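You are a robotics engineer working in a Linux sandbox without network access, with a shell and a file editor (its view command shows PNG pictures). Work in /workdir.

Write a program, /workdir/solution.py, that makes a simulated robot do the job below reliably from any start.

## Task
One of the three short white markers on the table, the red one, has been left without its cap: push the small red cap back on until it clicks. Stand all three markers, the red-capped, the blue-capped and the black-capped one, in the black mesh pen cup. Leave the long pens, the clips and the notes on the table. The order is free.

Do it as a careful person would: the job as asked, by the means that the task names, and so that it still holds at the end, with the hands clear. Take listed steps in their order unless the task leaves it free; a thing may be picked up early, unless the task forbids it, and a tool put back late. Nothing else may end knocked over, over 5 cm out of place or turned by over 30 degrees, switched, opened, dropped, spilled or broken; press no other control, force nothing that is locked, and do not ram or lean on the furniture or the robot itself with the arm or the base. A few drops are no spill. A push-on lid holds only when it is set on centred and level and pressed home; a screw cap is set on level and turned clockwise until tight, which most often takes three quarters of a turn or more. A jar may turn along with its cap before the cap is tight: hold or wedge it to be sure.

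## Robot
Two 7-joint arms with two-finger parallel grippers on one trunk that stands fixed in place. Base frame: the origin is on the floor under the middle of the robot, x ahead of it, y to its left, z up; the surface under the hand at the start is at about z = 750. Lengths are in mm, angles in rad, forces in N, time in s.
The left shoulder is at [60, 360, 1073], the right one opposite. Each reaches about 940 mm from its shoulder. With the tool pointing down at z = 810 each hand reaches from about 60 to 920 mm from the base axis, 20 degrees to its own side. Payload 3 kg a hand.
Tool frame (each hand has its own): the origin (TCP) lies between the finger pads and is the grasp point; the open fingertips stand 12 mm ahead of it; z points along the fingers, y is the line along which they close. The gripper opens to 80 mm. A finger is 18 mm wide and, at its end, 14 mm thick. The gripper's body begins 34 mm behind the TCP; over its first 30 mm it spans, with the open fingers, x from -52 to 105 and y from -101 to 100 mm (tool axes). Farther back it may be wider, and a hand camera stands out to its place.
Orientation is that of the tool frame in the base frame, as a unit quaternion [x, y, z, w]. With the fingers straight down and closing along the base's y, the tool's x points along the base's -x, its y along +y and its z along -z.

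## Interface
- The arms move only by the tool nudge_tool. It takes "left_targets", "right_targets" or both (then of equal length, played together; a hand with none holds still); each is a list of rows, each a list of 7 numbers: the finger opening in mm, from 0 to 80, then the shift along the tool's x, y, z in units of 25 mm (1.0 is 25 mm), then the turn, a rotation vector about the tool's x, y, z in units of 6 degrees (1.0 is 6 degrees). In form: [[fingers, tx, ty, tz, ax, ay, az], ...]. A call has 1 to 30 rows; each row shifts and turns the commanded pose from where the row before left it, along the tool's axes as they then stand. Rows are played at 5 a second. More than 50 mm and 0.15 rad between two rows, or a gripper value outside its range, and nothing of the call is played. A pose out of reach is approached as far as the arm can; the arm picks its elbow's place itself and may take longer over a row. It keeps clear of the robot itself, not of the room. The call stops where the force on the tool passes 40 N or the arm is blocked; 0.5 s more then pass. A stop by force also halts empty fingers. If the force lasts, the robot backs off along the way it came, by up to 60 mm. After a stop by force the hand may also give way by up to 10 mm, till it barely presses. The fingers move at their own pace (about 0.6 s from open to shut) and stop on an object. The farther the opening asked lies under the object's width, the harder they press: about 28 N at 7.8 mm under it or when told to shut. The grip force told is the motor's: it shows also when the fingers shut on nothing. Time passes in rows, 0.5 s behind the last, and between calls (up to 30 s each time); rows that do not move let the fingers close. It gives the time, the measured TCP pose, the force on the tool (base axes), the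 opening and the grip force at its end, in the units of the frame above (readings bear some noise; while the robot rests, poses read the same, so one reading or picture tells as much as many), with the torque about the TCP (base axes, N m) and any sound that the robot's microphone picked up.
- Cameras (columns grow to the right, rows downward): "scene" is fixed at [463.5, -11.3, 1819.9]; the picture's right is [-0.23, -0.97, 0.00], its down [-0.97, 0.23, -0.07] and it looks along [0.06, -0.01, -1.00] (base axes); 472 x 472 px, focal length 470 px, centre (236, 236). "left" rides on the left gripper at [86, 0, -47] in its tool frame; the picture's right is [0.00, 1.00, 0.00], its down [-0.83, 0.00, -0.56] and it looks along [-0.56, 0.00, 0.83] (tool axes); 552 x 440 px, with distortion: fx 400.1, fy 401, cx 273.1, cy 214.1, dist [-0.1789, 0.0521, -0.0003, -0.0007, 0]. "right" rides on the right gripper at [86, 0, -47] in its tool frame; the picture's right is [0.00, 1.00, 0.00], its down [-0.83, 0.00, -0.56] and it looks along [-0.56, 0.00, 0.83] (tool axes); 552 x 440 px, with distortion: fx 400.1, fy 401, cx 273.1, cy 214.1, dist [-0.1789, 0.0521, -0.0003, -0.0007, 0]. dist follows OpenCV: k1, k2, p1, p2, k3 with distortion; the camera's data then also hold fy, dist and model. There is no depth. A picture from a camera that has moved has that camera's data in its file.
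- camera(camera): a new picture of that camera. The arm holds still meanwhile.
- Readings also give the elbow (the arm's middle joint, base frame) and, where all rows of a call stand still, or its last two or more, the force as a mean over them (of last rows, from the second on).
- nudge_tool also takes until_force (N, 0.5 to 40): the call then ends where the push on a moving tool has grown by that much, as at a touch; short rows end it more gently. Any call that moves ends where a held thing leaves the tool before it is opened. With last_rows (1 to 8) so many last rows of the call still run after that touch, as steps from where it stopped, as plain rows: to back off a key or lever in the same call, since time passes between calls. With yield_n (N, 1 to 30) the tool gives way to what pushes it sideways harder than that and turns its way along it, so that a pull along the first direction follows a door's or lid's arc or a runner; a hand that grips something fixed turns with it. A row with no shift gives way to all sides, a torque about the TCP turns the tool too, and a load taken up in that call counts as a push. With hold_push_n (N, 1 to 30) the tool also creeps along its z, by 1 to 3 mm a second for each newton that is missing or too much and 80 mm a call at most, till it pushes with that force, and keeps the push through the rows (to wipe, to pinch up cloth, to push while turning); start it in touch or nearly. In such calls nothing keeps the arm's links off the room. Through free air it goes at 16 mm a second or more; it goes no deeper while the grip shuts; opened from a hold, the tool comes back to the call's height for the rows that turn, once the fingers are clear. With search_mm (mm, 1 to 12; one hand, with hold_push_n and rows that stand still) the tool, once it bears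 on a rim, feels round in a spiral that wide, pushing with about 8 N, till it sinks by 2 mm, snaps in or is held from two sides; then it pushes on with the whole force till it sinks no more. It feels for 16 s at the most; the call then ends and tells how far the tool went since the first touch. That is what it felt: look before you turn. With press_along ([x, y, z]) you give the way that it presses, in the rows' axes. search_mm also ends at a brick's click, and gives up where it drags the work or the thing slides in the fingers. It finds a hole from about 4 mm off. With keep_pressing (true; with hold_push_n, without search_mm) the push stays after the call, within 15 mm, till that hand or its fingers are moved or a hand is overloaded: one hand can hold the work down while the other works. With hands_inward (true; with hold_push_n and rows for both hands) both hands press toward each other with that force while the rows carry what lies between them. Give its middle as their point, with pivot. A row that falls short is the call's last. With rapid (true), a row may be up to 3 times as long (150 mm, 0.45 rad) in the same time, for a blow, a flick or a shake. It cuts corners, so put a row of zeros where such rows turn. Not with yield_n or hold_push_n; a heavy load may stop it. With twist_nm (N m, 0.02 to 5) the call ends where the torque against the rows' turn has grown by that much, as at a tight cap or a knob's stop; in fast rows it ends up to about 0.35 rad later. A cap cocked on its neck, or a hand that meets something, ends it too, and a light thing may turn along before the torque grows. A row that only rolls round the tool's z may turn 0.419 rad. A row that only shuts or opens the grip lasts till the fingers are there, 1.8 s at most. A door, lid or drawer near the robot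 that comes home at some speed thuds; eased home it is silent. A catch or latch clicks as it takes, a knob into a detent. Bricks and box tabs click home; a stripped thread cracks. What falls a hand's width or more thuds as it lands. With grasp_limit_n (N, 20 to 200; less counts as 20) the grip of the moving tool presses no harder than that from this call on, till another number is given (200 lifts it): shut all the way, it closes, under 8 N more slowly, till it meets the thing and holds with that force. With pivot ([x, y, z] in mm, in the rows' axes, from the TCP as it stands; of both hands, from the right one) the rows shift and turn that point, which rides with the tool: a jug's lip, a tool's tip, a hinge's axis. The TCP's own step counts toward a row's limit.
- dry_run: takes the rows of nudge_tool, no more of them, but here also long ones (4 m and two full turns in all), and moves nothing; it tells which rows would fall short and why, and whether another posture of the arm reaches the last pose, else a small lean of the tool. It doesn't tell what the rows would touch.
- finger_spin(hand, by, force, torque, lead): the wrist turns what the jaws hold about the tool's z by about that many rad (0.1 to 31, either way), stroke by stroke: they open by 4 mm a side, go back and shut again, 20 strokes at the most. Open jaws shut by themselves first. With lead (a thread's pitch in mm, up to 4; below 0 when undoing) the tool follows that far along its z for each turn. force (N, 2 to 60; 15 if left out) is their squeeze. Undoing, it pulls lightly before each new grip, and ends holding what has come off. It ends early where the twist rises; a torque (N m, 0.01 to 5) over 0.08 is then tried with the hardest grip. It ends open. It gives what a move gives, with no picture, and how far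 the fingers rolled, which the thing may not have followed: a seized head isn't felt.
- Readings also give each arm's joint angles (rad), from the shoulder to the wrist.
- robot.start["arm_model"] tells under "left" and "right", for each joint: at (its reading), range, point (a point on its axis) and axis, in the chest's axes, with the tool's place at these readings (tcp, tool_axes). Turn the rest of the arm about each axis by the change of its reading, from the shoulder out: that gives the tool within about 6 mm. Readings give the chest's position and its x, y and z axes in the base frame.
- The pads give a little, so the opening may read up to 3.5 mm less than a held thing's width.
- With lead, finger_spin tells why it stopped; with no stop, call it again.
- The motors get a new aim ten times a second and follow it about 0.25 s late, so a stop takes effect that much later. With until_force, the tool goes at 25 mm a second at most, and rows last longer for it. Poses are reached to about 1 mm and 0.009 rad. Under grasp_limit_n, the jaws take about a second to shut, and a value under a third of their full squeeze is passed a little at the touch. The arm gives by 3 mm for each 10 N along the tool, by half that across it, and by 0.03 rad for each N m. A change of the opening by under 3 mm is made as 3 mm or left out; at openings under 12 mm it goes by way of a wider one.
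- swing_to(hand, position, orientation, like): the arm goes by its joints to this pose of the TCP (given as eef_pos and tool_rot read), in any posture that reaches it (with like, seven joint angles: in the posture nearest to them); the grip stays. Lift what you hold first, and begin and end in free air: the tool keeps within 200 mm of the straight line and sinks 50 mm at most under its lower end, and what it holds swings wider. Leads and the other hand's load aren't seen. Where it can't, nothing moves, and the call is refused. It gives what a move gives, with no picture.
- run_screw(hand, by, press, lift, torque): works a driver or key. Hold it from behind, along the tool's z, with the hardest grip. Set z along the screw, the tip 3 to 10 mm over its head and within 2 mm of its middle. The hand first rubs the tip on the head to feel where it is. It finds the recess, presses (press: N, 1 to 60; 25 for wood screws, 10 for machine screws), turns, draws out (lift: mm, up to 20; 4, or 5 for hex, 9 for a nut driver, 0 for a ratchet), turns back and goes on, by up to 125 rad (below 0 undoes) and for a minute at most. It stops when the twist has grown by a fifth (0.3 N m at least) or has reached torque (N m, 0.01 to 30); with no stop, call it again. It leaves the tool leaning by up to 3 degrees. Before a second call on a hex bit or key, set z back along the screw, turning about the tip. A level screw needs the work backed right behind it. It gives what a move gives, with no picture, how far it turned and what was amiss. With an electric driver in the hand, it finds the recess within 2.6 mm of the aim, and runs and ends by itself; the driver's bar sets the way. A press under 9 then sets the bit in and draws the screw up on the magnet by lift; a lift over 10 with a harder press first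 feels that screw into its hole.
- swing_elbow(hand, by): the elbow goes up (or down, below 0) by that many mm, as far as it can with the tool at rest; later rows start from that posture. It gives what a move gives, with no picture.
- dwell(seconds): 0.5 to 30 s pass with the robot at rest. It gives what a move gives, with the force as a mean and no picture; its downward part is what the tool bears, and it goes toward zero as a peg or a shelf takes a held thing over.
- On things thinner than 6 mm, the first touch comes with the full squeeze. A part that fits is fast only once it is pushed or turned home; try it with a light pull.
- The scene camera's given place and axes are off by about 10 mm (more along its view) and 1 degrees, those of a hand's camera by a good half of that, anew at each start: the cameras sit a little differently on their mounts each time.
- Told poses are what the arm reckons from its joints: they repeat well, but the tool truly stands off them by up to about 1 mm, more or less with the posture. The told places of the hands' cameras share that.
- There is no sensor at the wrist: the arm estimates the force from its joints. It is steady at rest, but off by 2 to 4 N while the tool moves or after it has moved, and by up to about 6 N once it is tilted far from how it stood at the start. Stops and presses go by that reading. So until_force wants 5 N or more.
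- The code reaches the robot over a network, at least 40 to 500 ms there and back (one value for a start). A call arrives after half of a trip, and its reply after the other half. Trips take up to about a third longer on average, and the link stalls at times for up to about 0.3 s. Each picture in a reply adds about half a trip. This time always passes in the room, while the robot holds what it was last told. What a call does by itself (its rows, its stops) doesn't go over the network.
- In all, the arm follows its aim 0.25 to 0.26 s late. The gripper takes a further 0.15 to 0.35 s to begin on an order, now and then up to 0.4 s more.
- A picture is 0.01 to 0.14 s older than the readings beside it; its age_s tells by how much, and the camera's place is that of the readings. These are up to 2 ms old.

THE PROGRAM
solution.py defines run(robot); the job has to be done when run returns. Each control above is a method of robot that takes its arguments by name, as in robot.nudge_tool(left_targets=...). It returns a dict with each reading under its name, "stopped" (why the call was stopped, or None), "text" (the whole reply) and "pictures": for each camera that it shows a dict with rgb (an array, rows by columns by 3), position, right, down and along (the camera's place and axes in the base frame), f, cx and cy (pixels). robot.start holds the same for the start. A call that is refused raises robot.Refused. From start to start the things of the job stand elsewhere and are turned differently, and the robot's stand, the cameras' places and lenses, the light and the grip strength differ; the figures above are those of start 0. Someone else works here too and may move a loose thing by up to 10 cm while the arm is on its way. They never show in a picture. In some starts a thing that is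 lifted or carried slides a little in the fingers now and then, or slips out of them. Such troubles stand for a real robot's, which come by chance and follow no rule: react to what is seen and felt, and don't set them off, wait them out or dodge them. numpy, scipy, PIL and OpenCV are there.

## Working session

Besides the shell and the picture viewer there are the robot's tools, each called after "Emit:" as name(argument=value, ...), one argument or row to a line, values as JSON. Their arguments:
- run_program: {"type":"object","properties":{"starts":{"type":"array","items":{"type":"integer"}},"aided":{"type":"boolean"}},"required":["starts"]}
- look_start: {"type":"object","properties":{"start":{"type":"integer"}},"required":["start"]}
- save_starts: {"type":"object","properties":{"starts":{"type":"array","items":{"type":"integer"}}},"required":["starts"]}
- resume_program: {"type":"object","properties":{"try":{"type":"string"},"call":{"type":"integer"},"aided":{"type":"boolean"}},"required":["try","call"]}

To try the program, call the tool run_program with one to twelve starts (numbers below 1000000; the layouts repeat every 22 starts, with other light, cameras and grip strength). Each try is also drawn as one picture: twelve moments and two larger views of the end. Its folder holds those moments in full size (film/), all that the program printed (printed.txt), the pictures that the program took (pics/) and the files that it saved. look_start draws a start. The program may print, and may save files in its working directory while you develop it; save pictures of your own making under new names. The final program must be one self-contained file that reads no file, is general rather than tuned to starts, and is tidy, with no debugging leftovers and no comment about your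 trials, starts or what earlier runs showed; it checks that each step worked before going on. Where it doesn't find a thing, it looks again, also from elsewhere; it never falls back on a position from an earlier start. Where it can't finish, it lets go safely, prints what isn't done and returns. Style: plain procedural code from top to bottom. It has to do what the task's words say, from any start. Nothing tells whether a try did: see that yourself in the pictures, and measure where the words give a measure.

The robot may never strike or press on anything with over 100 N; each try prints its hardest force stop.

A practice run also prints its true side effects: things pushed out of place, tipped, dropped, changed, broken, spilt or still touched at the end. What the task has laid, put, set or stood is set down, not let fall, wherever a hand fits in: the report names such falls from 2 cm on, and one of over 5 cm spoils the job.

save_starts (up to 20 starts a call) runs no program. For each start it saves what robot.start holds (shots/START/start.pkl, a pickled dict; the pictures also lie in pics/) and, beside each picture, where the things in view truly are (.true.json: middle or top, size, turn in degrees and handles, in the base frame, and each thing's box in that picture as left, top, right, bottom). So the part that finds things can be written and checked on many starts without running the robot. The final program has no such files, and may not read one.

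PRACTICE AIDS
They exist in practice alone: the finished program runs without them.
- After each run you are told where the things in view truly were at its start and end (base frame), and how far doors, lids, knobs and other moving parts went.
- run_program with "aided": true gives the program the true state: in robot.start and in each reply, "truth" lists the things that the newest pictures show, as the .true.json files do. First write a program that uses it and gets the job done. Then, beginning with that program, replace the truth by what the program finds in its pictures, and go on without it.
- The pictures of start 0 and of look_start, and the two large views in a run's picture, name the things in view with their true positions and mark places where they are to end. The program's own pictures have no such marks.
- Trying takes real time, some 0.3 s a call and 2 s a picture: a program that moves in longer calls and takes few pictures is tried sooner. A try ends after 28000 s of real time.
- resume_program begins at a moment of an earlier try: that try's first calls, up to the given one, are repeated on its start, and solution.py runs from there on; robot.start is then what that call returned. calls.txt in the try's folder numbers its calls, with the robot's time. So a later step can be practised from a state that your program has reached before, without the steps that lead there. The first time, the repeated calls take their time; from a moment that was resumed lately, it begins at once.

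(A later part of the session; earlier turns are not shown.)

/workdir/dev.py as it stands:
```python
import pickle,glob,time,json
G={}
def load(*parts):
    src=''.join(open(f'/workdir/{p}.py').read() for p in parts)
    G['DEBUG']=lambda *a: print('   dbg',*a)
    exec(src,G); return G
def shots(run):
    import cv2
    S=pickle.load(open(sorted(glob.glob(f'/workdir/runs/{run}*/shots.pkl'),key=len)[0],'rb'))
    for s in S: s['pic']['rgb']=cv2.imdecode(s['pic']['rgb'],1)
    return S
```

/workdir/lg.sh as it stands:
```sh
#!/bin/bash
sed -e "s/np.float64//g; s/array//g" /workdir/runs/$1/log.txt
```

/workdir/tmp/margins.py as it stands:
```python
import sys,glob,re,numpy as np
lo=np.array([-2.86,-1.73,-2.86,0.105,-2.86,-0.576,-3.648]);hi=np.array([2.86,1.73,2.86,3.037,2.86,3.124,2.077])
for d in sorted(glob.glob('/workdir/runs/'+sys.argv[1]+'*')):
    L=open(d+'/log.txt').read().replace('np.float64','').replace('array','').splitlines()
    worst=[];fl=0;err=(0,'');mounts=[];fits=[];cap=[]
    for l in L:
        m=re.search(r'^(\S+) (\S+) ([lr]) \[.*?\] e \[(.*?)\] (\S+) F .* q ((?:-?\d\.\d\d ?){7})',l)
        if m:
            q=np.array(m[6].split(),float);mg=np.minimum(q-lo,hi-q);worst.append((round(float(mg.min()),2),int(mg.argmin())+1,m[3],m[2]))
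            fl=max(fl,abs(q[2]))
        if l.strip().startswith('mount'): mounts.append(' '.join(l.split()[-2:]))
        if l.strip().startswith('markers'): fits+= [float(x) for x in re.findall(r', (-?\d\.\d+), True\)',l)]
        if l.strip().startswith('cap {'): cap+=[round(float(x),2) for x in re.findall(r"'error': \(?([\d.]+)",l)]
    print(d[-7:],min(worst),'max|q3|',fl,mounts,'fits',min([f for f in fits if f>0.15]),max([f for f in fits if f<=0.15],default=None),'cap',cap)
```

Emit:
run_program(
  starts=[34,35,37,38,39,40,41],
  aided=true,
)

```text
start 34: the program ran to its end; ended at 360 s after 163 calls; force stops 0; side effects: none; picture: runs/021_start34/film.png
truly, at the start (base frame, mm): red marker middle [759.0, -156.0, 755.0], turned 15.0 degrees; pen cup middle [649.0, 291.0, 799.0], turned 110.0 degrees; blue marker middle [419.0, -135.0, 755.0], turned 0.0 degrees; black marker middle [493.0, 129.0, 755.0], turned -30.0 degrees; black pen button middle [632.0, -187.0, 767.0], slid to -0.0 (shut 0.0, open 7.0); gel pen middle [593.0, -126.0, 761.0], turned -150.0 degrees; pen cap middle [579.0, -171.0, 757.0], turned 84.0 degrees; medium pink clip jaw middle [604.0, -215.0, 756.0], turned to -0.0 degrees (shut 0.0, open 36.0); upper medium pink clip handle middle [616.0, -195.0, 754.0], turned to -0.0 degrees (shut 0.0, open 163.0); black pen refill middle [634.0, -183.0, 755.0], slid to -0.0 (shut 0.0, open 7.0); upper small pink clip handle middle [565.0, -117.0, 754.0], turned to -0.0 degrees (shut 0.0, open 165.0); memo note middle [593.0, -182.0, 751.0], its own corners [[628.0, -142.0, 751.0], [553.0, -147.0, 751.0], [558.0, -222.0, 756.0], [634.0, -217.0, 750.0]], 100% lying open; medium green clip jaw middle [629.0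, -118.0, 756.0], turned to -0.0 degrees (shut 0.0, open 36.0); small pink clip jaw middle [554.0, -104.0, 755.0], turned to -0.0 degrees (shut 0.0, open 36.0); memo note middle [546.0, -155.0, 750.0], its own corners [[578.0, -198.0, 750.0], [589.0, -123.0, 750.0], [514.0, -111.0, 750.0], [503.0, -186.0, 750.0]], 100% lying open; capped pen middle [635.0, -177.0, 755.0], turned 84.0 degrees
truly, at the end (base frame, mm): red marker middle [635.0, 281.0, 797.0], turned 145.0 degrees; pen cup middle [649.0, 291.0, 799.0], turned 110.0 degrees; blue marker middle [637.0, 302.0, 797.0], turned 147.0 degrees; black marker middle [631.0, 293.0, 798.0], turned -161.0 degrees; marker cap middle [619.0, 303.0, 832.0], turned 147.0 degrees; marker cap middle [616.0, 293.0, 834.0], turned -161.0 degrees; marker cap middle [618.0, 283.0, 833.0], turned 173.0 degrees; black pen button middle [521.0, -272.0, 756.0], slid to -0.0 (shut 0.0, open 7.0); memo note middle [557.0, -257.0, 750.0], its own corners [[538.0, -307.0, 750.0], [607.0, -276.0, 750.0], [577.0, -207.0, 750.0], [507.0, -237.0, 750.0]], 100% lying open; storage box middle [678.0, -439.0, 798.0], turned -87.0 degrees; gel pen middle [588.0, -242.0, 755.0], turned 113.0 degrees; storage box lid middle [687.0, -584.0, 827.0], turned to 182.3 degrees (shut 0.0, open 182.0); medium pink clip jaw middle [604.0, -215.0, 756.0], turned to -0.0 degrees (shut 0.0, open 36.0); medium binder clip middle [603.0, -215.0, 753.0], turned 58.0 degrees; memo note middle [646.0, -270.0, 750.0], its own corners [[685.0, -234.0, 750.0], [609.0, -231.0, 750.0], [607.0, -307.0, 750.0], [683.0, -310.0, 750.0]], 100% lying open; pen cap middle [579.0, -171.0, 757.0], turned 84.0 degrees
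truly, parts that move: black pen button slides from 0 (shut) to 7 (open) mm: -0 at the start, -0 to -0 on the way, -0 at the end; medium pink clip jaw turns from 0 (shut) to 36 (open) degrees: -0 at the start, -0 to -0 on the way, -0 at the end; upper medium pink clip handle turns from 0 (shut) to 163 (open) degrees: -0 at the start, -0 to -0 on the way, -0 at the end; black pen refill slides from 0 (shut) to 7 (open) mm: -0 at the start, -0 to -0 on the way, -0 at the end; upper small pink clip handle turns from 0 (shut) to 165 (open) degrees: -0 at the start, -0 to -0 on the way, -0 at the end; medium green clip jaw turns from 0 (shut) to 36 (open) degrees: -0 at the start, -0 to -0 on the way, -0 at the end; small pink clip jaw turns from 0 (shut) to 36 (open) degrees: -0 at the start, -0 to -0 on the way, -0 at the end; storage box lid turns from 0 (shut) to 182 (open) degrees: 182.3 at the start, 182.3 to 182.3 on the way, 182.3 at the end
The red marker is capped, and all three markers stand in the cup.

start 35: the program ran to its end; ended at 2685 s after 1343 calls; force stops 0; side effects: none; picture: runs/021_start35/film.png
truly, at the start (base frame, mm): red marker middle [809.0, -106.0, 755.0], turned 15.0 degrees; pen cup middle [732.0, 302.0, 799.0], turned -133.0 degrees; blue marker middle [469.0, -85.0, 755.0], turned 0.0 degrees; black marker middle [543.0, 179.0, 755.0], turned -30.0 degrees; marker cap middle [563.0, 213.0, 755.0], turned -30.0 degrees; black pen button middle [572.0, -222.0, 756.0], slid to -0.0 (shut 0.0, open 7.0); memo note middle [596.0, -105.0, 750.0], its own corners [[628.0, -148.0, 750.0], [639.0, -73.0, 750.0], [564.0, -61.0, 750.0], [552.0, -136.0, 750.0]], 100% lying open; pen cap middle [633.0, -108.0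, 755.0], turned 81.0 degrees; gel pen middle [638.0, -192.0, 755.0], turned 113.0 degrees; gel pen middle [644.0, -73.0, 761.0], turned -147.0 degrees; black pen button middle [688.0, -132.0, 768.0], slid to -0.0 (shut 0.0, open 7.0); small pink clip jaw middle [604.0, -54.0, 755.0], turned to -0.0 degrees (shut 0.0, open 36.0); medium pink clip jaw middle [654.0, -165.0, 756.0], turned to -0.0 degrees (shut 0.0, open 36.0); upper small pink clip handle middle [615.0, -67.0, 754.0], turned to -0.0 degrees (shut 0.0, open 165.0); memo note middle [607.0, -207.0, 750.0], its own corners [[588.0, -257.0, 750.0], [657.0, -226.0, 750.0], [627.0, -157.0, 750.0], [557.0, -187.0, 750.0]], 100% lying open; memo note middle [643.0, -133.0, 751.0], its own corners [[678.0, -92.0, 751.0], [603.0, -98.0, 751.0], [609.0, -173.0, 756.0], [684.0, -168.0, 750.0]], 100% lying open
truly, at the end (base frame, mm): red marker middle [716.0, 290.0, 798.0], turned 144.0 degrees; pen cup middle [732.0, 302.0, 799.0], turned -133.0 degrees; blue marker middle [718.0, 313.0, 797.0], turned 103.0 degrees; black marker middle [713.0, 302.0, 798.0], turned -165.0 degrees; black pen button middle [572.0, -222.0, 756.0], slid to -0.0 (shut 0.0, open 7.0); marker cap middle [701.0, 310.0, 833.0], turned 103.0 degrees; marker cap middle [699.0, 299.0, 835.0], turned -165.0 degrees; marker cap middle [702.0, 288.0, 835.0], turned 163.0 degrees; storage box lid middle [737.0, -534.0, 827.0], turned to 182.3 degrees (shut 0.0, open 182.0); memo note middle [607.0, -207.0, 750.0], its own corners [[588.0, -257.0, 750.0], [657.0, -226.0, 750.0], [627.0, -157.0, 750.0], [557.0, -187.0, 750.0]], 100% lying open; storage box middle [728.0, -389.0, 798.0], turned -87.0 degrees; gel pen middle [638.0, -192.0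, 755.0], turned 113.0 degrees; phone middle [590.0, -732.0, 754.0], turned 84.0 degrees; memo note middle [696.0, -220.0, 750.0], its own corners [[735.0, -184.0, 750.0], [659.0, -181.0, 750.0], [657.0, -257.0, 750.0], [733.0, -260.0, 750.0]], 100% lying open; medium pink clip jaw middle [654.0, -165.0, 756.0], turned to -0.0 degrees (shut 0.0, open 36.0); medium binder clip middle [653.0, -166.0, 753.0], turned 58.0 degrees
truly, parts that move: black pen button slides from 0 (shut) to 7 (open) mm: -0 at the start, -0 to -0 on the way, -0 at the end; small pink clip jaw turns from 0 (shut) to 36 (open) degrees: -0 at the start, -0 to -0 on the way, -0 at the end; medium pink clip jaw turns from 0 (shut) to 36 (open) degrees: -0 at the start, -0 to -0 on the way, -0 at the end; upper small pink clip handle turns from 0 (shut) to 165 (open) degrees: -0 at the start, -0 to -0 on the way, -0 at the end; storage box lid turns from 0 (shut) to 182 (open) degrees: 182.3 at the start, 182.3 to 182.3 on the way, 182.3 at the end; clear pen refill slides from 0 (shut) to 7 (open) mm: -0 at the start, -0 to -0 on the way, -0 at the end; black pen refill slides from 0 (shut) to 7 (open) mm: -0 at the start, -0 to -0 on the way, -0 at the end; medium green clip jaw turns from 0 (shut) to 36 (open) degrees: -0 at the start, -0 to -0 on the way, -0 at the end
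Starting over: the marker is nowhere to be seen
Starting over: the marker is nowhere to be seen
Starting over: the marker is nowhere to be seen
Starting over: the marker is nowhere to be seen
Starting over: the marker is nowhere to be seen
Starting over: the marker is nowhere to be seen
Starting over: the marker is nowhere to be seen
Starting over: the marker is nowhere to be seen
Starting over: the marker is nowhere to be seen
Starting over: the marker is nowhere to be seen
Starting over: the marker is nowhere to be seen
Starting over: the marker did not reach the bottom of the cup
Starting over: the marker did not reach the bottom of the cup
Starting over: the marker did not reach the bottom of the cup
Starting over: the marker did not reach the bottom of the cup
Starting over: the marker did not reach the bottom of the cup
Starting over: the marker did not reach the bottom of the cup
Starting over: the marker did not reach the bottom of the cup
Starting over: the marker did not reach the bottom of the cup
Starting over: the marker did not reach the bottom of the cup
Starting over: the marker did not reach the bottom of the cup
Starting over: the marker did not reach the bottom of the cup
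The red marker is capped, and all three markers stand in the cup.

start 37: the program ran to its end; ended at 345 s after 155 calls; force stops 0; side effects: none; picture: runs/021_start37/film.png
truly, at the start (base frame, mm): red marker middle [809.0, -156.0, 755.0], turned 15.0 degrees; pen cup middle [703.0, 211.0, 799.0], turned 30.0 degrees; blue marker middle [469.0, -135.0, 755.0], turned 0.0 degrees; black marker middle [543.0, 129.0, 755.0], turned -30.0 degrees; black pen button middle [571.0, -272.0, 756.0], slid to -0.0 (shut 0.0, open 7.0); pen cap middle [629.0, -169.0, 757.0], turned 83.0 degrees; memo note middle [596.0, -155.0, 750.0], its own corners [[628.0, -198.0, 750.0], [639.0, -123.0, 750.0], [564.0, -111.0, 750.0], [552.0, -186.0, 750.0]], 100% lying open; marker cap middle [563.0, 163.0, 755.0], turned -30.0 degrees; gel pen middle [638.0, -242.0, 755.0], turned 113.0 degrees; gel pen middle [642.0, -126.0, 761.0], turned -150.0 degrees; memo note middle [607.0, -257.0, 750.0], its own corners [[588.0, -307.0, 750.0], [657.0, -276.0, 750.0], [627.0, -207.0, 750.0], [557.0, -237.0, 750.0]], 100% lying open; small pink clip jaw middle [604.0, -104.0, 755.0], turned to -0.0 degrees (shut 0.0, open 36.0); black pen button middle [682.0, -187.0, 768.0], slid to -0.0 (shut 0.0, open 7.0); upper small pink clip handle middle [615.0, -117.0, 754.0], turned to -0.0 degrees (shut 0.0, open 165.0); medium pink clip jaw middle [654.0, -215.0, 756.0], turned to -0.0 degrees (shut 0.0, open 36.0); lower small pink clip handle middle [615.0, -117.0, 752.0], turned to -0.0 degrees (shut 0.0, open 165.0)
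truly, at the end (base frame, mm): red marker middle [688.0, 203.0, 797.0], turned 139.0 degrees; pen cup middle [703.0, 211.0, 799.0], turned 30.0 degrees; blue marker middle [695.0, 227.0, 797.0], turned 147.0 degrees; black marker middle [686.0, 215.0, 798.0], turned -167.0 degrees; black pen button middle [571.0, -272.0, 756.0], slid to -0.0 (shut 0.0, open 7.0); memo note middle [607.0, -257.0, 750.0], its own corners [[588.0, -307.0, 750.0], [657.0, -276.0, 750.0], [627.0, -207.0, 750.0], [557.0, -237.0, 750.0]], 100% lying open; marker cap middle [678.0, 231.0, 832.0], turned 147.0 degrees; marker cap middle [671.0, 218.0, 834.0], turned -167.0 degrees; gel pen middle [638.0, -242.0, 755.0], turned 113.0 degrees; marker cap middle [671.0, 208.0, 832.0], turned 160.0 degrees; storage box middle [728.0, -439.0, 798.0], turned -87.0 degrees; storage box lid middle [737.0, -584.0, 827.0], turned to 182.3 degrees (shut 0.0, open 182.0); medium pink clip jaw middle [654.0, -215.0, 756.0], turned to -0.0 degrees (shut 0.0, open 36.0); medium binder clip middle [653.0, -216.0, 753.0], turned 58.0 degrees; memo note middle [696.0, -270.0, 750.0], its own corners [[735.0, -234.0, 750.0], [659.0, -231.0, 750.0], [657.0, -307.0, 750.0], [733.0, -310.0, 750.0]], 100% lying open; memo note middle [596.0, -155.0, 750.0], its own corners [[628.0, -198.0, 750.0], [639.0, -123.0, 750.0], [564.0, -111.0, 750.0], [552.0, -186.0, 750.0]], 100% lying open
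truly, parts that move: black pen button slides from 0 (shut) to 7 (open) mm: -0 at the start, -0 to -0 on the way, -0 at the end; small pink clip jaw turns from 0 (shut) to 36 (open) degrees: -0 at the start, -0 to -0 on the way, -0 at the end; upper small pink clip handle turns from 0 (shut) to 165 (open) degrees: -0 at the start, -0 to -0 on the way, -0 at the end; medium pink clip jaw turns from 0 (shut) to 36 (open) degrees: -0 at the start, -0 to -0 on the way, -0 at the end; lower small pink clip handle turns from 0 (shut) to 165 (open) degrees: -0 at the start, -0 to -0 on the way, -0 at the end; storage box lid turns from 0 (shut) to 182 (open) degrees: 182.3 at the start, 182.3 to 182.3 on the way, 182.3 at the end; black pen refill slides from 0 (shut) to 7 (open) mm: -0 at the start, -0 to -0 on the way, -0 at the end; clear pen refill slides from 0 (shut) to 7 (open) mm: -0 at the start, -0 to -0 on the way, -0 at the end
The red marker is capped, and all three markers stand in the cup.

start 38: the program ran to its end; ended at 343 s after 157 calls; force stops 0; side effects: none; picture: runs/021_start38/film.png
truly, at the start (base frame, mm): red marker middle [809.0, -156.0, 755.0], turned 15.0 degrees; pen cup middle [617.0, 338.0, 799.0], turned 174.0 degrees; blue marker middle [469.0, -135.0, 755.0], turned 0.0 degrees; black marker middle [543.0, 129.0, 755.0], turned -30.0 degrees; marker cap middle [563.0, 163.0, 755.0], turned -30.0 degrees; pen cap middle [629.0, -169.0, 757.0], turned 84.0 degrees; memo note middle [596.0, -155.0, 750.0], its own corners [[627.0, -199.0, 750.0], [639.0, -124.0, 750.0], [564.0, -112.0, 750.0], [552.0, -187.0, 750.0]], 100% lying open; black pen button middle [571.0, -272.0, 756.0], slid to -0.0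 (shut 0.0, open 7.0); small pink clip jaw middle [604.0, -104.0, 755.0], turned to -0.0 degrees (shut 0.0, open 36.0); upper small pink clip handle middle [615.0, -117.0, 754.0], turned to -0.0 degrees (shut 0.0, open 165.0); marker cap middle [470.0, -95.0, 755.0], turned 0.0 degrees; small binder clip middle [604.0, -104.0, 753.0], turned -50.0 degrees; lower small pink clip handle middle [615.0, -117.0, 751.0], turned to -0.0 degrees (shut 0.0, open 165.0); gel pen middle [638.0, -242.0, 755.0], turned 113.0 degrees; medium pink clip jaw middle [654.0, -215.0, 756.0], turned to -0.0 degrees (shut 0.0, open 36.0); memo note middle [607.0, -257.0, 750.0], its own corners [[588.0, -307.0, 750.0], [657.0, -276.0, 750.0], [627.0, -207.0, 750.0], [557.0, -237.0, 750.0]], 100% lying open
truly, at the end (base frame, mm): red marker middle [601.0, 329.0, 798.0], turned 150.0 degrees; pen cup middle [617.0, 338.0, 799.0], turned 174.0 degrees; blue marker middle [605.0, 350.0, 797.0], turned 153.0 degrees; black marker middle [599.0, 339.0, 798.0], turned -156.0 degrees; marker cap middle [584.0, 340.0, 834.0], turned -156.0 degrees; marker cap middle [588.0, 350.0, 832.0], turned 153.0 degrees; marker cap middle [585.0, 330.0, 834.0], turned 173.0 degrees; black pen button middle [571.0, -272.0, 756.0], slid to -0.0 (shut 0.0, open 7.0); memo note middle [607.0, -257.0, 750.0], its own corners [[588.0, -307.0, 750.0], [657.0, -276.0, 750.0], [627.0, -207.0, 750.0], [557.0, -237.0, 750.0]], 100% lying open; gel pen middle [638.0, -242.0, 755.0], turned 113.0 degrees; storage box middle [728.0, -439.0, 798.0], turned -87.0 degrees; storage box lid middle [737.0, -584.0, 827.0], turned to 182.3 degrees (shut 0.0, open 182.0); medium pink clip jaw middle [654.0, -215.0, 756.0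], turned to -0.0 degrees (shut 0.0, open 36.0); medium binder clip middle [653.0, -215.0, 753.0], turned 58.0 degrees; memo note middle [696.0, -270.0, 750.0], its own corners [[735.0, -234.0, 750.0], [659.0, -231.0, 750.0], [657.0, -307.0, 750.0], [733.0, -310.0, 750.0]], 100% lying open; memo note middle [596.0, -155.0, 750.0], its own corners [[627.0, -199.0, 750.0], [639.0, -124.0, 750.0], [564.0, -112.0, 750.0], [552.0, -187.0, 750.0]], 100% lying open
truly, parts that move: black pen button slides from 0 (shut) to 7 (open) mm: -0 at the start, -0 to -0 on the way, -0 at the end; small pink clip jaw turns from 0 (shut) to 36 (open) degrees: -0 at the start, -0 to -0 on the way, -0 at the end; upper small pink clip handle turns from 0 (shut) to 165 (open) degrees: -0 at the start, -0 to -0 on the way, -0 at the end; lower small pink clip handle turns from 0 (shut) to 165 (open) degrees: -0 at the start, -0 to -0 on the way, -0 at the end; medium pink clip jaw turns from 0 (shut) to 36 (open) degrees: -0 at the start, -0 to -0 on the way, -0 at the end; storage box lid turns from 0 (shut) to 182 (open) degrees: 182.3 at the start, 182.3 to 182.3 on the way, 182.3 at the end; black pen refill slides from 0 (shut) to 7 (open) mm: -0 at the start, -0 to -0 on the way, -0 at the end; clear pen refill slides from 0 (shut) to 7 (open) mm: -0 at the start, -0 to -0 on the way, -0 at the end
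The red marker is capped, and all three markers stand in the cup.

start 39: the program ran to its end; ended at 390 s after 166 calls; force stops 0; side effects: none; picture: runs/021_start39/film.png
truly, at the start (base frame, mm): red marker middle [759.0, -106.0, 755.0], turned 15.0 degrees; pen cup middle [856.0, 64.0, 799.0], turned -133.0 degrees; blue marker middle [419.0, -85.0, 755.0], turned 0.0 degrees; black marker middle [493.0, 179.0, 755.0], turned -30.0 degrees; marker cap middle [513.0, 213.0, 755.0], turned -30.0 degrees; black pen button middle [521.0, -221.0, 756.0], slid to -0.0 (shut 0.0, open 7.0); gel pen middle [588.0, -192.0, 755.0], turned 113.0 degrees; memo note middle [557.0, -207.0, 750.0], its own corners [[538.0, -257.0, 750.0], [607.0, -226.0, 750.0], [577.0, -157.0, 750.0], [507.0, -187.0, 750.0]], 100% lying open; medium pink clip jaw middle [604.0, -164.0, 756.0], turned to -0.0 degrees (shut 0.0, open 36.0); pen cap middle [581.0, -118.0, 756.0], turned 84.0 degrees; medium binder clip middle [603.0, -165.0, 753.0], turned 58.0 degrees; black pen button middle [636.0, -134.0, 767.0], slid to -0.0 (shut 0.0, open 7.0); memo note middle [546.0, -105.0, 750.0], its own corners [[578.0, -148.0, 750.0], [590.0, -73.0, 750.0], [514.0, -61.0, 750.0], [502.0, -136.0, 750.0]], 100% lying open; memo note middle [593.0, -132.0, 751.0], its own corners [[628.0, -92.0, 751.0], [552.0, -97.0, 751.0], [558.0, -173.0, 756.0], [633.0, -168.0, 750.0]], 100% lying open; upper medium pink clip handle middle [615.0, -145.0, 754.0], turned to -0.0 degrees (shut 0.0, open 163.0); lower medium pink clip handle middle [615.0, -145.0, 752.0], turned to -0.0 degrees (shut 0.0, open 163.0)
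truly, at the end (base frame, mm): red marker middle [837.0, 58.0, 798.0], turned 131.0 degrees; pen cup middle [856.0, 64.0, 799.0], turned -133.0 degrees; blue marker middle [845.0, 80.0, 798.0], turned 134.0 degrees; black marker middle [838.0, 71.0, 798.0], turned 177.0 degrees; black pen button middle [521.0, -221.0, 756.0], slid to -0.0 (shut 0.0, open 7.0); storage box lid middle [687.0, -534.0, 827.0], turned to 182.3 degrees (shut 0.0, open 182.0); storage box middle [678.0, -389.0, 798.0], turned -87.0 degrees; memo note middle [557.0, -207.0, 750.0], its own corners [[538.0, -257.0, 750.0], [607.0, -226.0, 750.0], [577.0, -157.0, 750.0], [507.0, -187.0, 750.0]], 100% lying open; gel pen middle [588.0, -192.0, 755.0], turned 113.0 degrees; memo note middle [646.0, -220.0, 750.0], its own corners [[685.0, -184.0, 750.0], [609.0, -181.0, 750.0], [607.0, -257.0, 750.0], [683.0, -260.0, 750.0]], 100% lying open; medium pink clip jaw middle [604.0, -164.0, 756.0], turned to -0.0 degrees (shut 0.0, open 36.0); phone middle [540.0, -732.0, 754.0], turned 84.0 degrees; medium binder clip middle [603.0, -165.0, 753.0], turned 58.0 degrees; large green clip jaw middle [672.0, -210.0, 758.0], turned to -0.0 degrees (shut 0.0, open 36.0); large binder clip middle [672.0, -211.0, 754.0], turned 110.0 degrees; memo note middle [593.0, -133.0, 751.0], its own corners [[628.0, -92.0, 751.0], [552.0, -97.0, 751.0], [558.0, -173.0, 756.0], [633.0, -168.0, 750.0]], 100% lying open
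truly, parts that move: black pen button slides from 0 (shut) to 7 (open) mm: -0 at the start, -0 to -0 on the way, -0 at the end; medium pink clip jaw turns from 0 (shut) to 36 (open) degrees: -0 at the start, -0 to -0 on the way, -0 at the end; upper medium pink clip handle turns from 0 (shut) to 163 (open) degrees: -0 at the start, -0 to -0 on the way, -0 at the end; lower medium pink clip handle turns from 0 (shut) to 163 (open) degrees: -0 at the start, -0 to -0 on the way, -0 at the end; storage box lid turns from 0 (shut) to 182 (open) degrees: 182.3 at the start, 182.3 to 182.3 on the way, 182.3 at the end; large green clip jaw turns from 0 (shut) to 36 (open) degrees: -0 at the start, -0 to -0 on the way, -0 at the end; clear pen button slides from 0 (shut) to 7 (open) mm: -0 at the start, -0 to -0 on the way, -0 at the end; upper medium green clip handle turns from 0 (shut) to 163 (open) degrees: -0 at the start, -0 to -0 on the way, -0 at the end
The red marker is capped, and all three markers stand in the cup.

start 40: the program ran to its end; ended at 352 s after 154 calls; force stops 0; side effects: none; picture: runs/021_start40/film.png
truly, at the start (base frame, mm): red marker middle [809.0, -156.0, 755.0], turned 15.0 degrees; pen cup middle [908.0, 255.0, 799.0], turned -46.0 degrees; blue marker middle [469.0, -135.0, 755.0], turned 0.0 degrees; black marker middle [543.0, 129.0, 755.0], turned -30.0 degrees; marker cap middle [563.0, 163.0, 755.0], turned -30.0 degrees; black pen button middle [572.0, -272.0, 756.0], slid to -0.0 (shut 0.0, open 7.0); gel pen middle [638.0, -242.0, 755.0], turned 113.0 degrees; medium pink clip jaw middle [654.0, -215.0, 756.0], turned to -0.0 degrees (shut 0.0, open 36.0); memo note middle [607.0, -257.0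, 750.0], its own corners [[588.0, -307.0, 750.0], [657.0, -276.0, 750.0], [627.0, -207.0, 750.0], [557.0, -237.0, 750.0]], 100% lying open; pen cap middle [632.0, -162.0, 755.0], turned 82.0 degrees; black pen button middle [692.0, -177.0, 766.0], slid to -0.0 (shut 0.0, open 7.0); medium binder clip middle [653.0, -216.0, 753.0], turned 58.0 degrees; memo note middle [596.0, -154.0, 750.0], its own corners [[628.0, -198.0, 750.0], [639.0, -123.0, 750.0], [564.0, -111.0, 750.0], [553.0, -186.0, 750.0]], 100% lying open; upper medium pink clip handle middle [666.0, -196.0, 754.0], turned to -0.0 degrees (shut 0.0, open 163.0); memo note middle [643.0, -183.0, 751.0], its own corners [[678.0, -142.0, 751.0], [602.0, -148.0, 751.0], [609.0, -223.0, 756.0], [684.0, -218.0, 750.0]], 100% lying open; marker cap middle [510.0, -31.0, 763.0], turned -90.0 degrees
truly, at the end (base frame, mm): red marker middle [892.0, 246.0, 798.0], turned 143.0 degrees; pen cup middle [908.0, 255.0, 799.0], turned -46.0 degrees; blue marker middle [894.0, 268.0, 798.0], turned 150.0 degrees; black marker middle [888.0, 257.0, 798.0], turned -169.0 degrees; black pen button middle [572.0, -272.0, 756.0], slid to -0.0 (shut 0.0, open 7.0); memo note middle [607.0, -257.0, 750.0], its own corners [[588.0, -307.0, 750.0], [657.0, -276.0, 750.0], [627.0, -207.0, 750.0], [557.0, -237.0, 750.0]], 100% lying open; gel pen middle [638.0, -242.0, 755.0], turned 113.0 degrees; storage box middle [728.0, -439.0, 798.0], turned -87.0 degrees; storage box lid middle [737.0, -584.0, 827.0], turned to 182.3 degrees (shut 0.0, open 182.0); medium pink clip jaw middle [654.0, -215.0, 756.0], turned to -0.0 degrees (shut 0.0, open 36.0); medium binder clip middle [653.0, -216.0, 753.0], turned 58.0 degrees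; memo note middle [696.0, -270.0, 750.0], its own corners [[735.0, -234.0, 750.0], [659.0, -231.0, 750.0], [657.0, -307.0, 750.0], [733.0, -310.0, 750.0]], 100% lying open; memo note middle [596.0, -154.0, 750.0], its own corners [[628.0, -198.0, 750.0], [639.0, -123.0, 750.0], [564.0, -111.0, 750.0], [553.0, -186.0, 750.0]], 100% lying open; memo note middle [643.0, -183.0, 751.0], its own corners [[678.0, -142.0, 751.0], [602.0, -148.0, 751.0], [609.0, -223.0, 756.0], [684.0, -218.0, 750.0]], 100% lying open; pen cap middle [632.0, -162.0, 755.0], turned 82.0 degrees; upper medium pink clip handle middle [666.0, -196.0, 754.0], turned to -0.0 degrees (shut 0.0, open 163.0)
truly, parts that move: black pen button slides from 0 (shut) to 7 (open) mm: -0 at the start, -0 to -0 on the way, -0 at the end; medium pink clip jaw turns from 0 (shut) to 36 (open) degrees: -0 at the start, -0 to -0 on the way, -0 at the end; upper medium pink clip handle turns from 0 (shut) to 163 (open) degrees: -0 at the start, -0 to -0 on the way, -0 at the end; storage box lid turns from 0 (shut) to 182 (open) degrees: 182.3 at the start, 182.3 to 182.3 on the way, 182.3 at the end; black pen refill slides from 0 (shut) to 7 (open) mm: -0 at the start, -0 to -0 on the way, -0 at the end; clear pen refill slides from 0 (shut) to 7 (open) mm: -0 at the start, -0 to -0 on the way, -0 at the end; small pink clip jaw turns from 0 (shut) to 36 (open) degrees: -0 at the start, -0 to -0 on the way, -0 at the end; upper small pink clip handle turns from 0 (shut) to 165 (open) degrees: -0 at the start, -0 to -0 on the way, -0 at the end
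The red marker is capped, and all three markers stand in the cup.

start 41: the program ran to its end; ended at 332 s after 156 calls; force stops 0; side effects: none; picture: runs/021_start41/film.png
truly, at the start (base frame, mm): red marker middle [809.0, -156.0, 755.0], turned 15.0 degrees; pen cup middle [755.0, 113.0, 799.0], turned -31.0 degrees; blue marker middle [469.0, -135.0, 755.0], turned 0.0 degrees; black marker middle [543.0, 129.0, 755.0], turned -30.0 degrees; black pen button middle [681.0, -189.0, 768.0], slid to -0.0 (shut 0.0, open 7.0); medium pink clip jaw middle [654.0, -215.0, 756.0], turned to -0.0 degrees (shut 0.0, open 36.0); gel pen middle [638.0, -242.0, 755.0], turned 113.0 degrees; medium binder clip middle [653.0, -216.0, 753.0], turned 58.0 degrees; upper medium pink clip handle middle [666.0, -196.0, 754.0], turned to -0.0 degrees (shut 0.0, open 163.0); black pen refill middle [700.0, -218.0, 756.0], slid to -0.0 (shut 0.0, open 7.0); black pen refill middle [685.0, -182.0, 755.0], slid to -0.0 (shut 0.0, open 7.0); lower medium pink clip handle middle [666.0, -196.0, 752.0], turned to -0.0 degrees (shut 0.0, open 163.0); pen cap middle [630.0, -168.0, 756.0], turned 84.0 degrees; large green clip jaw middle [722.0, -260.0, 758.0], turned to -0.0 degrees (shut 0.0, open 36.0); upper large green clip handle middle [712.0, -233.0, 754.0], turned to -0.0 degrees (shut 0.0, open 162.0); capped pen middle [685.0, -176.0, 755.0], turned 84.0 degrees
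truly, at the end (base frame, mm): red marker middle [739.0, 105.0, 798.0], turned 119.0 degrees; pen cup middle [755.0, 113.0, 799.0], turned -31.0 degrees; blue marker middle [745.0, 127.0, 797.0], turned 136.0 degrees; black marker middle [736.0, 117.0, 798.0], turned -178.0 degrees; black pen button middle [571.0, -272.0, 756.0], slid to -0.0 (shut 0.0, open 7.0); memo note middle [607.0, -257.0, 750.0], its own corners [[588.0, -307.0, 750.0], [657.0, -276.0, 750.0], [627.0, -207.0, 750.0], [557.0, -237.0, 750.0]], 100% lying open; gel pen middle [638.0, -242.0, 755.0], turned 113.0 degrees; storage box middle [728.0, -439.0, 798.0], turned -87.0 degrees; storage box lid middle [737.0, -584.0, 827.0], turned to 182.3 degrees (shut 0.0, open 182.0); medium pink clip jaw middle [654.0, -215.0, 756.0], turned to -0.0 degrees (shut 0.0, open 36.0); medium binder clip middle [653.0, -216.0, 753.0], turned 58.0 degrees; memo note middle [696.0, -270.0, 750.0], its own corners [[735.0, -234.0, 750.0], [659.0, -231.0, 750.0], [657.0, -307.0, 750.0], [733.0, -310.0, 750.0]], 100% lying open; memo note middle [596.0, -155.0, 750.0], its own corners [[628.0, -198.0, 750.0], [639.0, -123.0, 750.0], [564.0, -111.0, 750.0], [552.0, -186.0, 750.0]], 100% lying open; pen cap middle [630.0, -168.0, 756.0], turned 84.0 degrees; memo note middle [643.0, -183.0, 751.0], its own corners [[678.0, -142.0, 751.0], [603.0, -148.0, 751.0], [609.0, -223.0, 756.0], [684.0, -218.0, 750.0]], 100% lying open; upper medium pink clip handle middle [666.0, -196.0, 754.0], turned to -0.0 degrees (shut 0.0, open 163.0)
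truly, parts that move: black pen button slides from 0 (shut) to 7 (open) mm: -0 at the start, -0 to -0 on the way, -0 at the end; medium pink clip jaw turns from 0 (shut) to 36 (open) degrees: -0 at the start, -0 to -0 on the way, -0 at the end; upper medium pink clip handle turns from 0 (shut) to 163 (open) degrees: -0 at the start, -0 to -0 on the way, -0 at the end; black pen refill slides from 0 (shut) to 7 (open) mm: -0 at the start, -0 to -0 on the way, -0 at the end; lower medium pink clip handle turns from 0 (shut) to 163 (open) degrees: -0 at the start, -0 to -0 on the way, -0 at the end; large green clip jaw turns from 0 (shut) to 36 (open) degrees: -0 at the start, -0 to -0 on the way, -0 at the end; upper large green clip handle turns from 0 (shut) to 162 (open) degrees: -0 at the start, -0 to -0 on the way, -0 at the end; storage box lid turns from 0 (shut) to 182 (open) degrees: 182.3 at the start, 182.3 to 182.3 on the way, 182.3 at the end
The red marker is capped, and all three markers stand in the cup.
```

```bash
cd /workdir; python3 tmp/margins.py 021; ./lg.sh 021_start35 | grep "in cup\|=== att\|!!!\|cup touch\|bottom\|slide\|rim" | cut -c1-110 | awk '{$1=$1};1' > tmp/x.txt; head -22 tmp/x.txt; echo ...; grep -n "did not reach" tmp/x.txt | head -2; n=$(grep -n "did not reach" tmp/x.txt | head -1 | cut -d: -f1); sed -n "$((n-30)),$((n))p" tmp/x.txt; echo ...; tail -16 tmp/x.txt
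```

```text
start34 (0.24, 4, 'l', 'park<clear_hands') max|q3| 0.85 ['40 40', '40 40'] fits 0.47 None cap [0.33, 0.47, 0.19, 0.28]
start35 (0.08, 4, 'r', 'view_place<search_marker') max|q3| 0.94 ['36 40', '40 40'] fits 0.22 0.1 cap [0.21, 0.3, 0.15, 0.21]
start37 (0.24, 4, 'l', 'park<clear_hands') max|q3| 0.82 ['40 40', '40 40'] fits 0.6 -0.05 cap [0.27, 0.36, 0.19, 0.27]
start38 (0.15, 7, 'l', 'feel<stand_in_cup') max|q3| 0.91 ['36 40', '40 40'] fits 0.53 -0.1 cap [0.27, 0.42, 0.16, 0.25]
start39 (0.24, 4, 'l', 'park<survey') max|q3| 0.85 ['34 40', '38 40'] fits 0.71 -0.2 cap [0.19, 0.22, 0.18, 0.22]
start40 (0.24, 4, 'l', 'park<pick_up_marker') max|q3| 0.86 ['40 40', '40 40'] fits 0.62 -0.09 cap [0.19, 0.21, 0.12, 0.23]
start41 (0.24, 4, 'l', 'park<calibrate') max|q3| 0.87 ['38 40', '40 40'] fits 0.49 -0.08 cap [0.21, 0.34, 0.14, 0.2]
rim [733.1 305. 750. ]
in cup {'white': (0.0), 'blue': (0.0), 'red': (0.0)}
=== attempt black {'black': 1, 'blue': 0, 'red': 0} set()
slide -3.25
rim [733.2 305. 750. ]
bottom 0.4131981
cup touch True [-0.4 2.7 -0.2] True
rim [732.8 305.5 750. ]
in cup {'white': (0.0), 'blue': (0.0), 'red': (0.0)}
=== attempt black {'black': 2, 'blue': 0, 'red': 0} set()
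!!! setback the marker is nowhere to be seen
rim [733. 304.9 750. ]
in cup {'white': (0.0), 'blue': (0.0), 'red': (0.0)}
=== attempt black {'black': 3, 'blue': 0, 'red': 0} set()
!!! setback the marker is nowhere to be seen
rim [733.1 305.3 750. ]
in cup {'white': (0.0), 'blue': (0.0), 'red': (0.0)}
=== attempt black {'black': 4, 'blue': 0, 'red': 0} set()
!!! setback the marker is nowhere to be seen
rim [733.1 305. 750. ]
in cup {'white': (0.0), 'blue': (0.0), 'red': (0.0)}
=== attempt black {'black': 5, 'blue': 0, 'red': 0} set()
...
68:!!! setback the marker did not reach the bottom of the cup
85:!!! setback the marker did not reach the bottom of the cup
=== attempt black {'black': 9, 'blue': 0, 'red': 0} set()
!!! setback the marker is nowhere to be seen
rim [733.1 305. 750. ]
in cup {'white': (0.0), 'blue': (0.0), 'red': (0.0)}
=== attempt black {'black': 10, 'blue': 0, 'red': 0} set()
!!! setback the marker is nowhere to be seen
rim [733.2 305.2 750. ]
in cup {'white': (0.0), 'blue': (0.0), 'red': (0.0)}
=== attempt black {'black': 11, 'blue': 0, 'red': 0} set()
!!! setback the marker is nowhere to be seen
rim [733.1 305.1 750. ]
in cup {'white': (0.0), 'blue': (0.0), 'red': (0.0)}
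=== attempt black {'black': 12, 'blue': 0, 'red': 0} set()
!!! setback the marker is nowhere to be seen
rim [733.1 305.1 750. ]
in cup {'white': (0.0), 'blue': (0.0), 'red': (0.0)}
=== attempt blue {'black': 12, 'blue': 1, 'red': 0} set()
slide -2.25
rim [732.8 304.9 750. ]
bottom 0.34579808
cup touch True [ 0.1 0.5 98.6] True
rim [733.6 305.1 750. ]
bottom 0.3638482
cup touch True [ 0.3 2.2 16.5] True
rim [733.2 305.3 750. ]
bottom 0.4666941
cup touch True [ 0.5 2.1 16.5] True
rim [733.4 305. 750. ]
bottom 0.3366881
cup touch True [ 0.5 0.4 98. ] True
!!! setback the marker did not reach the bottom of the cup
...
rim [733.3 305. 750. ]
in cup {'white': (165.25), 'blue': (0.0), 'red': (0.0)}
=== attempt blue {'black': 12, 'blue': 12, 'red': 0} {'black'}
slide -1.5
rim [733.5 305.2 750. ]
bottom 0.34505162
cup touch True [1.2 2.4 0.1] True
rim [732.7 305.4 750. ]
in cup {'white': (312.5), 'blue': (266.5), 'red': (0.0)}
=== attempt red {'black': 12, 'blue': 12, 'red': 1} {'blue', 'black'}
slide -2.25
rim [733. 305.4 750. ]
bottom 0.52362144
cup touch True [-2.2 2.5 0.3] True
rim [733.1 305.4 750. ]
in cup {'white': (410.5), 'blue': (259.5), 'red': (260.75)}
```

```bash
cd /workdir && cat tmp/m2.py; ./lg.sh 021_start35 | grep "^  shot" | grep "cup" | awk '{print $2,$4}' | grep "cup" | head -60 | paste -s | cut -c1-1800
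```

```text
import sys; sys.path.insert(0,'/workdir')
import dev, cv2, numpy as np
# m2.py tag cols scale count run...
tag,cols,sc,cnt=sys.argv[1],int(sys.argv[2]),float(sys.argv[3]),int(sys.argv[4]); ims=[]
for run in sys.argv[5:]:
    S=dev.shots(run)
    for i,s in [(i,s) for i,s in enumerate(S) if any(t in s['tag'] for t in tag.split(','))][-cnt:]:
        im=cv2.resize(np.ascontiguousarray(s['pic']['rgb'][...,::-1]),(int(552*sc),int(440*sc)),interpolation=cv2.INTER_AREA)
        cv2.putText(im,f"{run[9:]}:{i} {s['cam']} {s['tag'][:12]}",(3,14),0,0.5,(0,255,255),1); ims.append(im)
while len(ims)%cols: ims.append(np.zeros_like(ims[0]))
cv2.imwrite('/workdir/tmp/m.png',np.vstack([np.hstack(ims[i:i+cols]) for i in range(0,len(ims),cols)]))
3 hover_over_cup<search_cup	7 hover_over_cup<stand_in_cup	8 stand_in_cup	10 hover_over_cup<search_cup	31 hover_over_cup<search_cup	52 hover_over_cup<search_cup	73 hover_over_cup<search_cup	94 hover_over_cup<search_cup	115 hover_over_cup<search_cup	136 hover_over_cup<search_cup	157 hover_over_cup<search_cup	178 hover_over_cup<search_cup	199 hover_over_cup<search_cup	220 hover_over_cup<search_cup	241 hover_over_cup<search_cup	245 hover_over_cup<stand_in_cup	246 stand_in_cup	247 hover_over_cup<stand_in_cup	248 stand_in_cup	249 hover_over_cup<stand_in_cup	250 stand_in_cup	251 hover_over_cup<stand_in_cup	252 stand_in_cup	254 hover_over_cup<search_cup	258 hover_over_cup<stand_in_cup	259 stand_in_cup	260 hover_over_cup<stand_in_cup	261 stand_in_cup	262 hover_over_cup<stand_in_cup	263 stand_in_cup	264 hover_over_cup<stand_in_cup	265 stand_in_cup	267 hover_over_cup<search_cup	271 hover_over_cup<stand_in_cup	272 stand_in_cup	273 hover_over_cup<stand_in_cup	274 stand_in_cup	275 hover_over_cup<stand_in_cup	276 stand_in_cup	277 hover_over_cup<stand_in_cup	278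 stand_in_cup	280 hover_over_cup<search_cup	284 hover_over_cup<stand_in_cup	285 stand_in_cup	286 hover_over_cup<stand_in_cup	287 stand_in_cup	288 hover_over_cup<stand_in_cup	289 stand_in_cup	290 hover_over_cup<stand_in_cup	291 stand_in_cup	293 hover_over_cup<search_cup	297 hover_over_cup<stand_in_cup	298 stand_in_cup	299 hover_over_cup<stand_in_cup	300 stand_in_cup	301 hover_over_cup<stand_in_cup	302 stand_in_cup	303 hover_over_cup<stand_in_cup	304 stand_in_cup	306 hover_over_cup<search_cup
```

```bash
cd /workdir && cat > tmp/m3.py <<'EOF'
import sys; sys.path.insert(0,'/workdir')
import dev, cv2, numpy as np
# m3.py run cols scale idx...
run,cols,sc=sys.argv[1],int(sys.argv[2]),float(sys.argv[3]); S=dev.shots(run); ims=[]
for i in map(int,sys.argv[4:]):
    s=S[i]; im=cv2.resize(np.ascontiguousarray(s['pic']['rgb'][...,::-1]),(int(552*sc),int(440*sc)),interpolation=cv2.INTER_AREA)
    cv2.putText(im,f"{i} {s['cam']} {s['tag'][:22]}",(3,14),0,0.5,(0,255,255),1); ims.append(im)
while len(ims)%cols: ims.append(np.zeros_like(ims[0]))
cv2.imwrite('/workdir/tmp/m.png',np.vstack([np.hstack(ims[i:i+cols]) for i in range(0,len(ims),cols)]))
EOF
python3 tmp/m3.py 021_start35 3 0.75 7 8 10 245 246 248; ./lg.sh 021_start35 | grep "^  shot \(7\|8\|9\|10\|245\|246\|248\|250\|252\|254\) " | grep -o "shot [0-9]*\|('black[^)]*)" | paste -s;  ./lg.sh 021_start35 | grep -A4 "^  shot 8 " | cut -c1-190; ./lg.sh 021_start35 | grep -B4 "^  shot 8 " | cut -c1-190;  ./lg.sh 021_start35 | grep "^  shot" | grep -o "('black[^)]*)" | uniq -c | tail -30 | paste -s | cut -c1-1400
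```

```text
shot 7	('black', [721, 305, 930], -162.0, 6)	shot 8	('black', [721, 306, 800], -162.0, 5)	shot 9	('black', [725, 306, 800], -163.0, 0)	shot 10	('black', [725, 306, 800], -163.0, 0)	shot 245	('black', [725, 306, 800], -163.0, 0)	shot 246	('black', [725, 306, 800], -163.0, 0)	shot 248	('black', [725, 306, 800], -163.0, 1)	shot 250	('black', [726, 306, 800], -163.0, 0)	shot 252	('black', [725, 306, 800], -163.0, 1)	shot 254	('black', [726, 306, 800], -163.0, 0)
  shot 8 left stand_in_cup [('red', [809, -106, 755], 15.0, 90), ('pen cup', [732, 302, 799], -133.0, 0), ('blue', [469, -85, 755], 0.0, 90), ('black', [721, 306, 800], -162.0, 5), ('cap', [
    bottom 0.4131981
    cup touch True [-0.4  2.7 -0.2] True
99.0 set_fingers<stand_in_cup l [718.3 306.9 848.5] e [ 0.4 -2.   0.4] 0.2 F [0.5, 0.5, 0.3] w [(14.3, 0.1), (29.9, 0.1)] q 0.41 0.62 -0.34 1.87 0.35 0.59 -3.38  
100.8 stand_in_cup l [718.  307.4 892.5] e [-0.3  0.5 -1. ] 0.0 F [0.8, 1.1, -0.9] w [(14.3, 0.1), (29.9, 0.0)] q 0.42 0.54 -0.36 1.87 0.30 0.66 -3.34  
    rim [733.2 305.  750. ]
89.3 stand_in_cup l [718.9 305.1 968.5] e [ 0.6 -1.1  0.2] 0.4 F [-0.8, 1.0, -1.2] w [(9.2, 28.6), (29.9, 0.1)] q 0.47 0.42 -0.43 1.84 0.24 0.81 -3.30  
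94.4 feel<stand_in_cup l [718.1 307.1 859.5] e [-0.2  0.9 -0.8] 0.0 F [0.5, 0.8, -0.6] w [(9.2, 28.5), (29.9, 0.0)] q 0.42 0.60 -0.36 1.87 0.35 0.61 -3.37  
97.5 feel<stand_in_cup l [718.3 307.  848.5] e [ 0.2 -0.1 15. ] 0.0 F [0.4, 0.5, 0.5] w [(9.2, 28.6), (29.9, 0.1)] q 0.41 0.62 -0.34 1.87 0.35 0.59 -3.38  stopped in row 11 (left hand): the 
  shot 8 left stand_in_cup [('red', [809, -106, 755], 15.0, 90), ('pen cup', [732, 302, 799], -133.0, 0), ('blue', [469, -85, 755], 0.0, 90), ('black', [721, 306, 800], -162.0, 5), ('cap', [
      8 ('black', [727, 306, 800], -163.0, 0)	      1 ('black', [728, 305, 800], -163.0, 1)	      1 ('black', [727, 306, 800], -163.0, 0)	      3 ('black', [728, 306, 800], -163.0, 0)	      1 ('black', [728, 306, 799], -163.0, 0)	      7 ('black', [728, 306, 800], -163.0, 0)	      1 ('black', [727, 305, 800], -163.0, 1)	      2 ('black', [728, 306, 800], -163.0, 0)	      1 ('black', [728, 306, 799], -163.0, 0)	      9 ('black', [728, 306, 800], -163.0, 0)	      1 ('black', [728, 306, 799], -163.0, 0)	      1 ('black', [728, 306, 800], -163.0, 0)	      1 ('black', [728, 305, 800], -163.0, 1)	      1 ('black', [728, 306, 800], -163.0, 0)	      1 ('black', [729, 306, 800], -163.0, 1)	      8 ('black', [729, 306, 800], -163.0, 0)	      1 ('black', [729, 305, 800], -163.0, 0)	      1 ('black', [729, 306, 800], -163.0, 0)	      1 ('black', [729, 305, 800], -163.0, 1)	      1 ('black', [729, 306, 799], -163.0, 0)	      1 ('black', [730, 306, 800], -163.0, 0)	      1 ('black', [729, 306, 800], -163.0, 0)	      1 ('black', [730, 306, 800], -163.0, 0)	      6 ('black', [729, 306, 800], -163.0, 0)	      2 ('black', [729, 306, 799], -163.0, 0)	      1 ('black', [730, 306, 800], -163.0, 0)	      1 ('black', [730, 306, 799], -163.0, 0)	      2 ('black', [730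, 306, 800], -163.0, 0)	      8 ('black', [713, 302, 798], -163.0, 21)	     17 ('black', [713, 302, 798], -165.0, 21)
```

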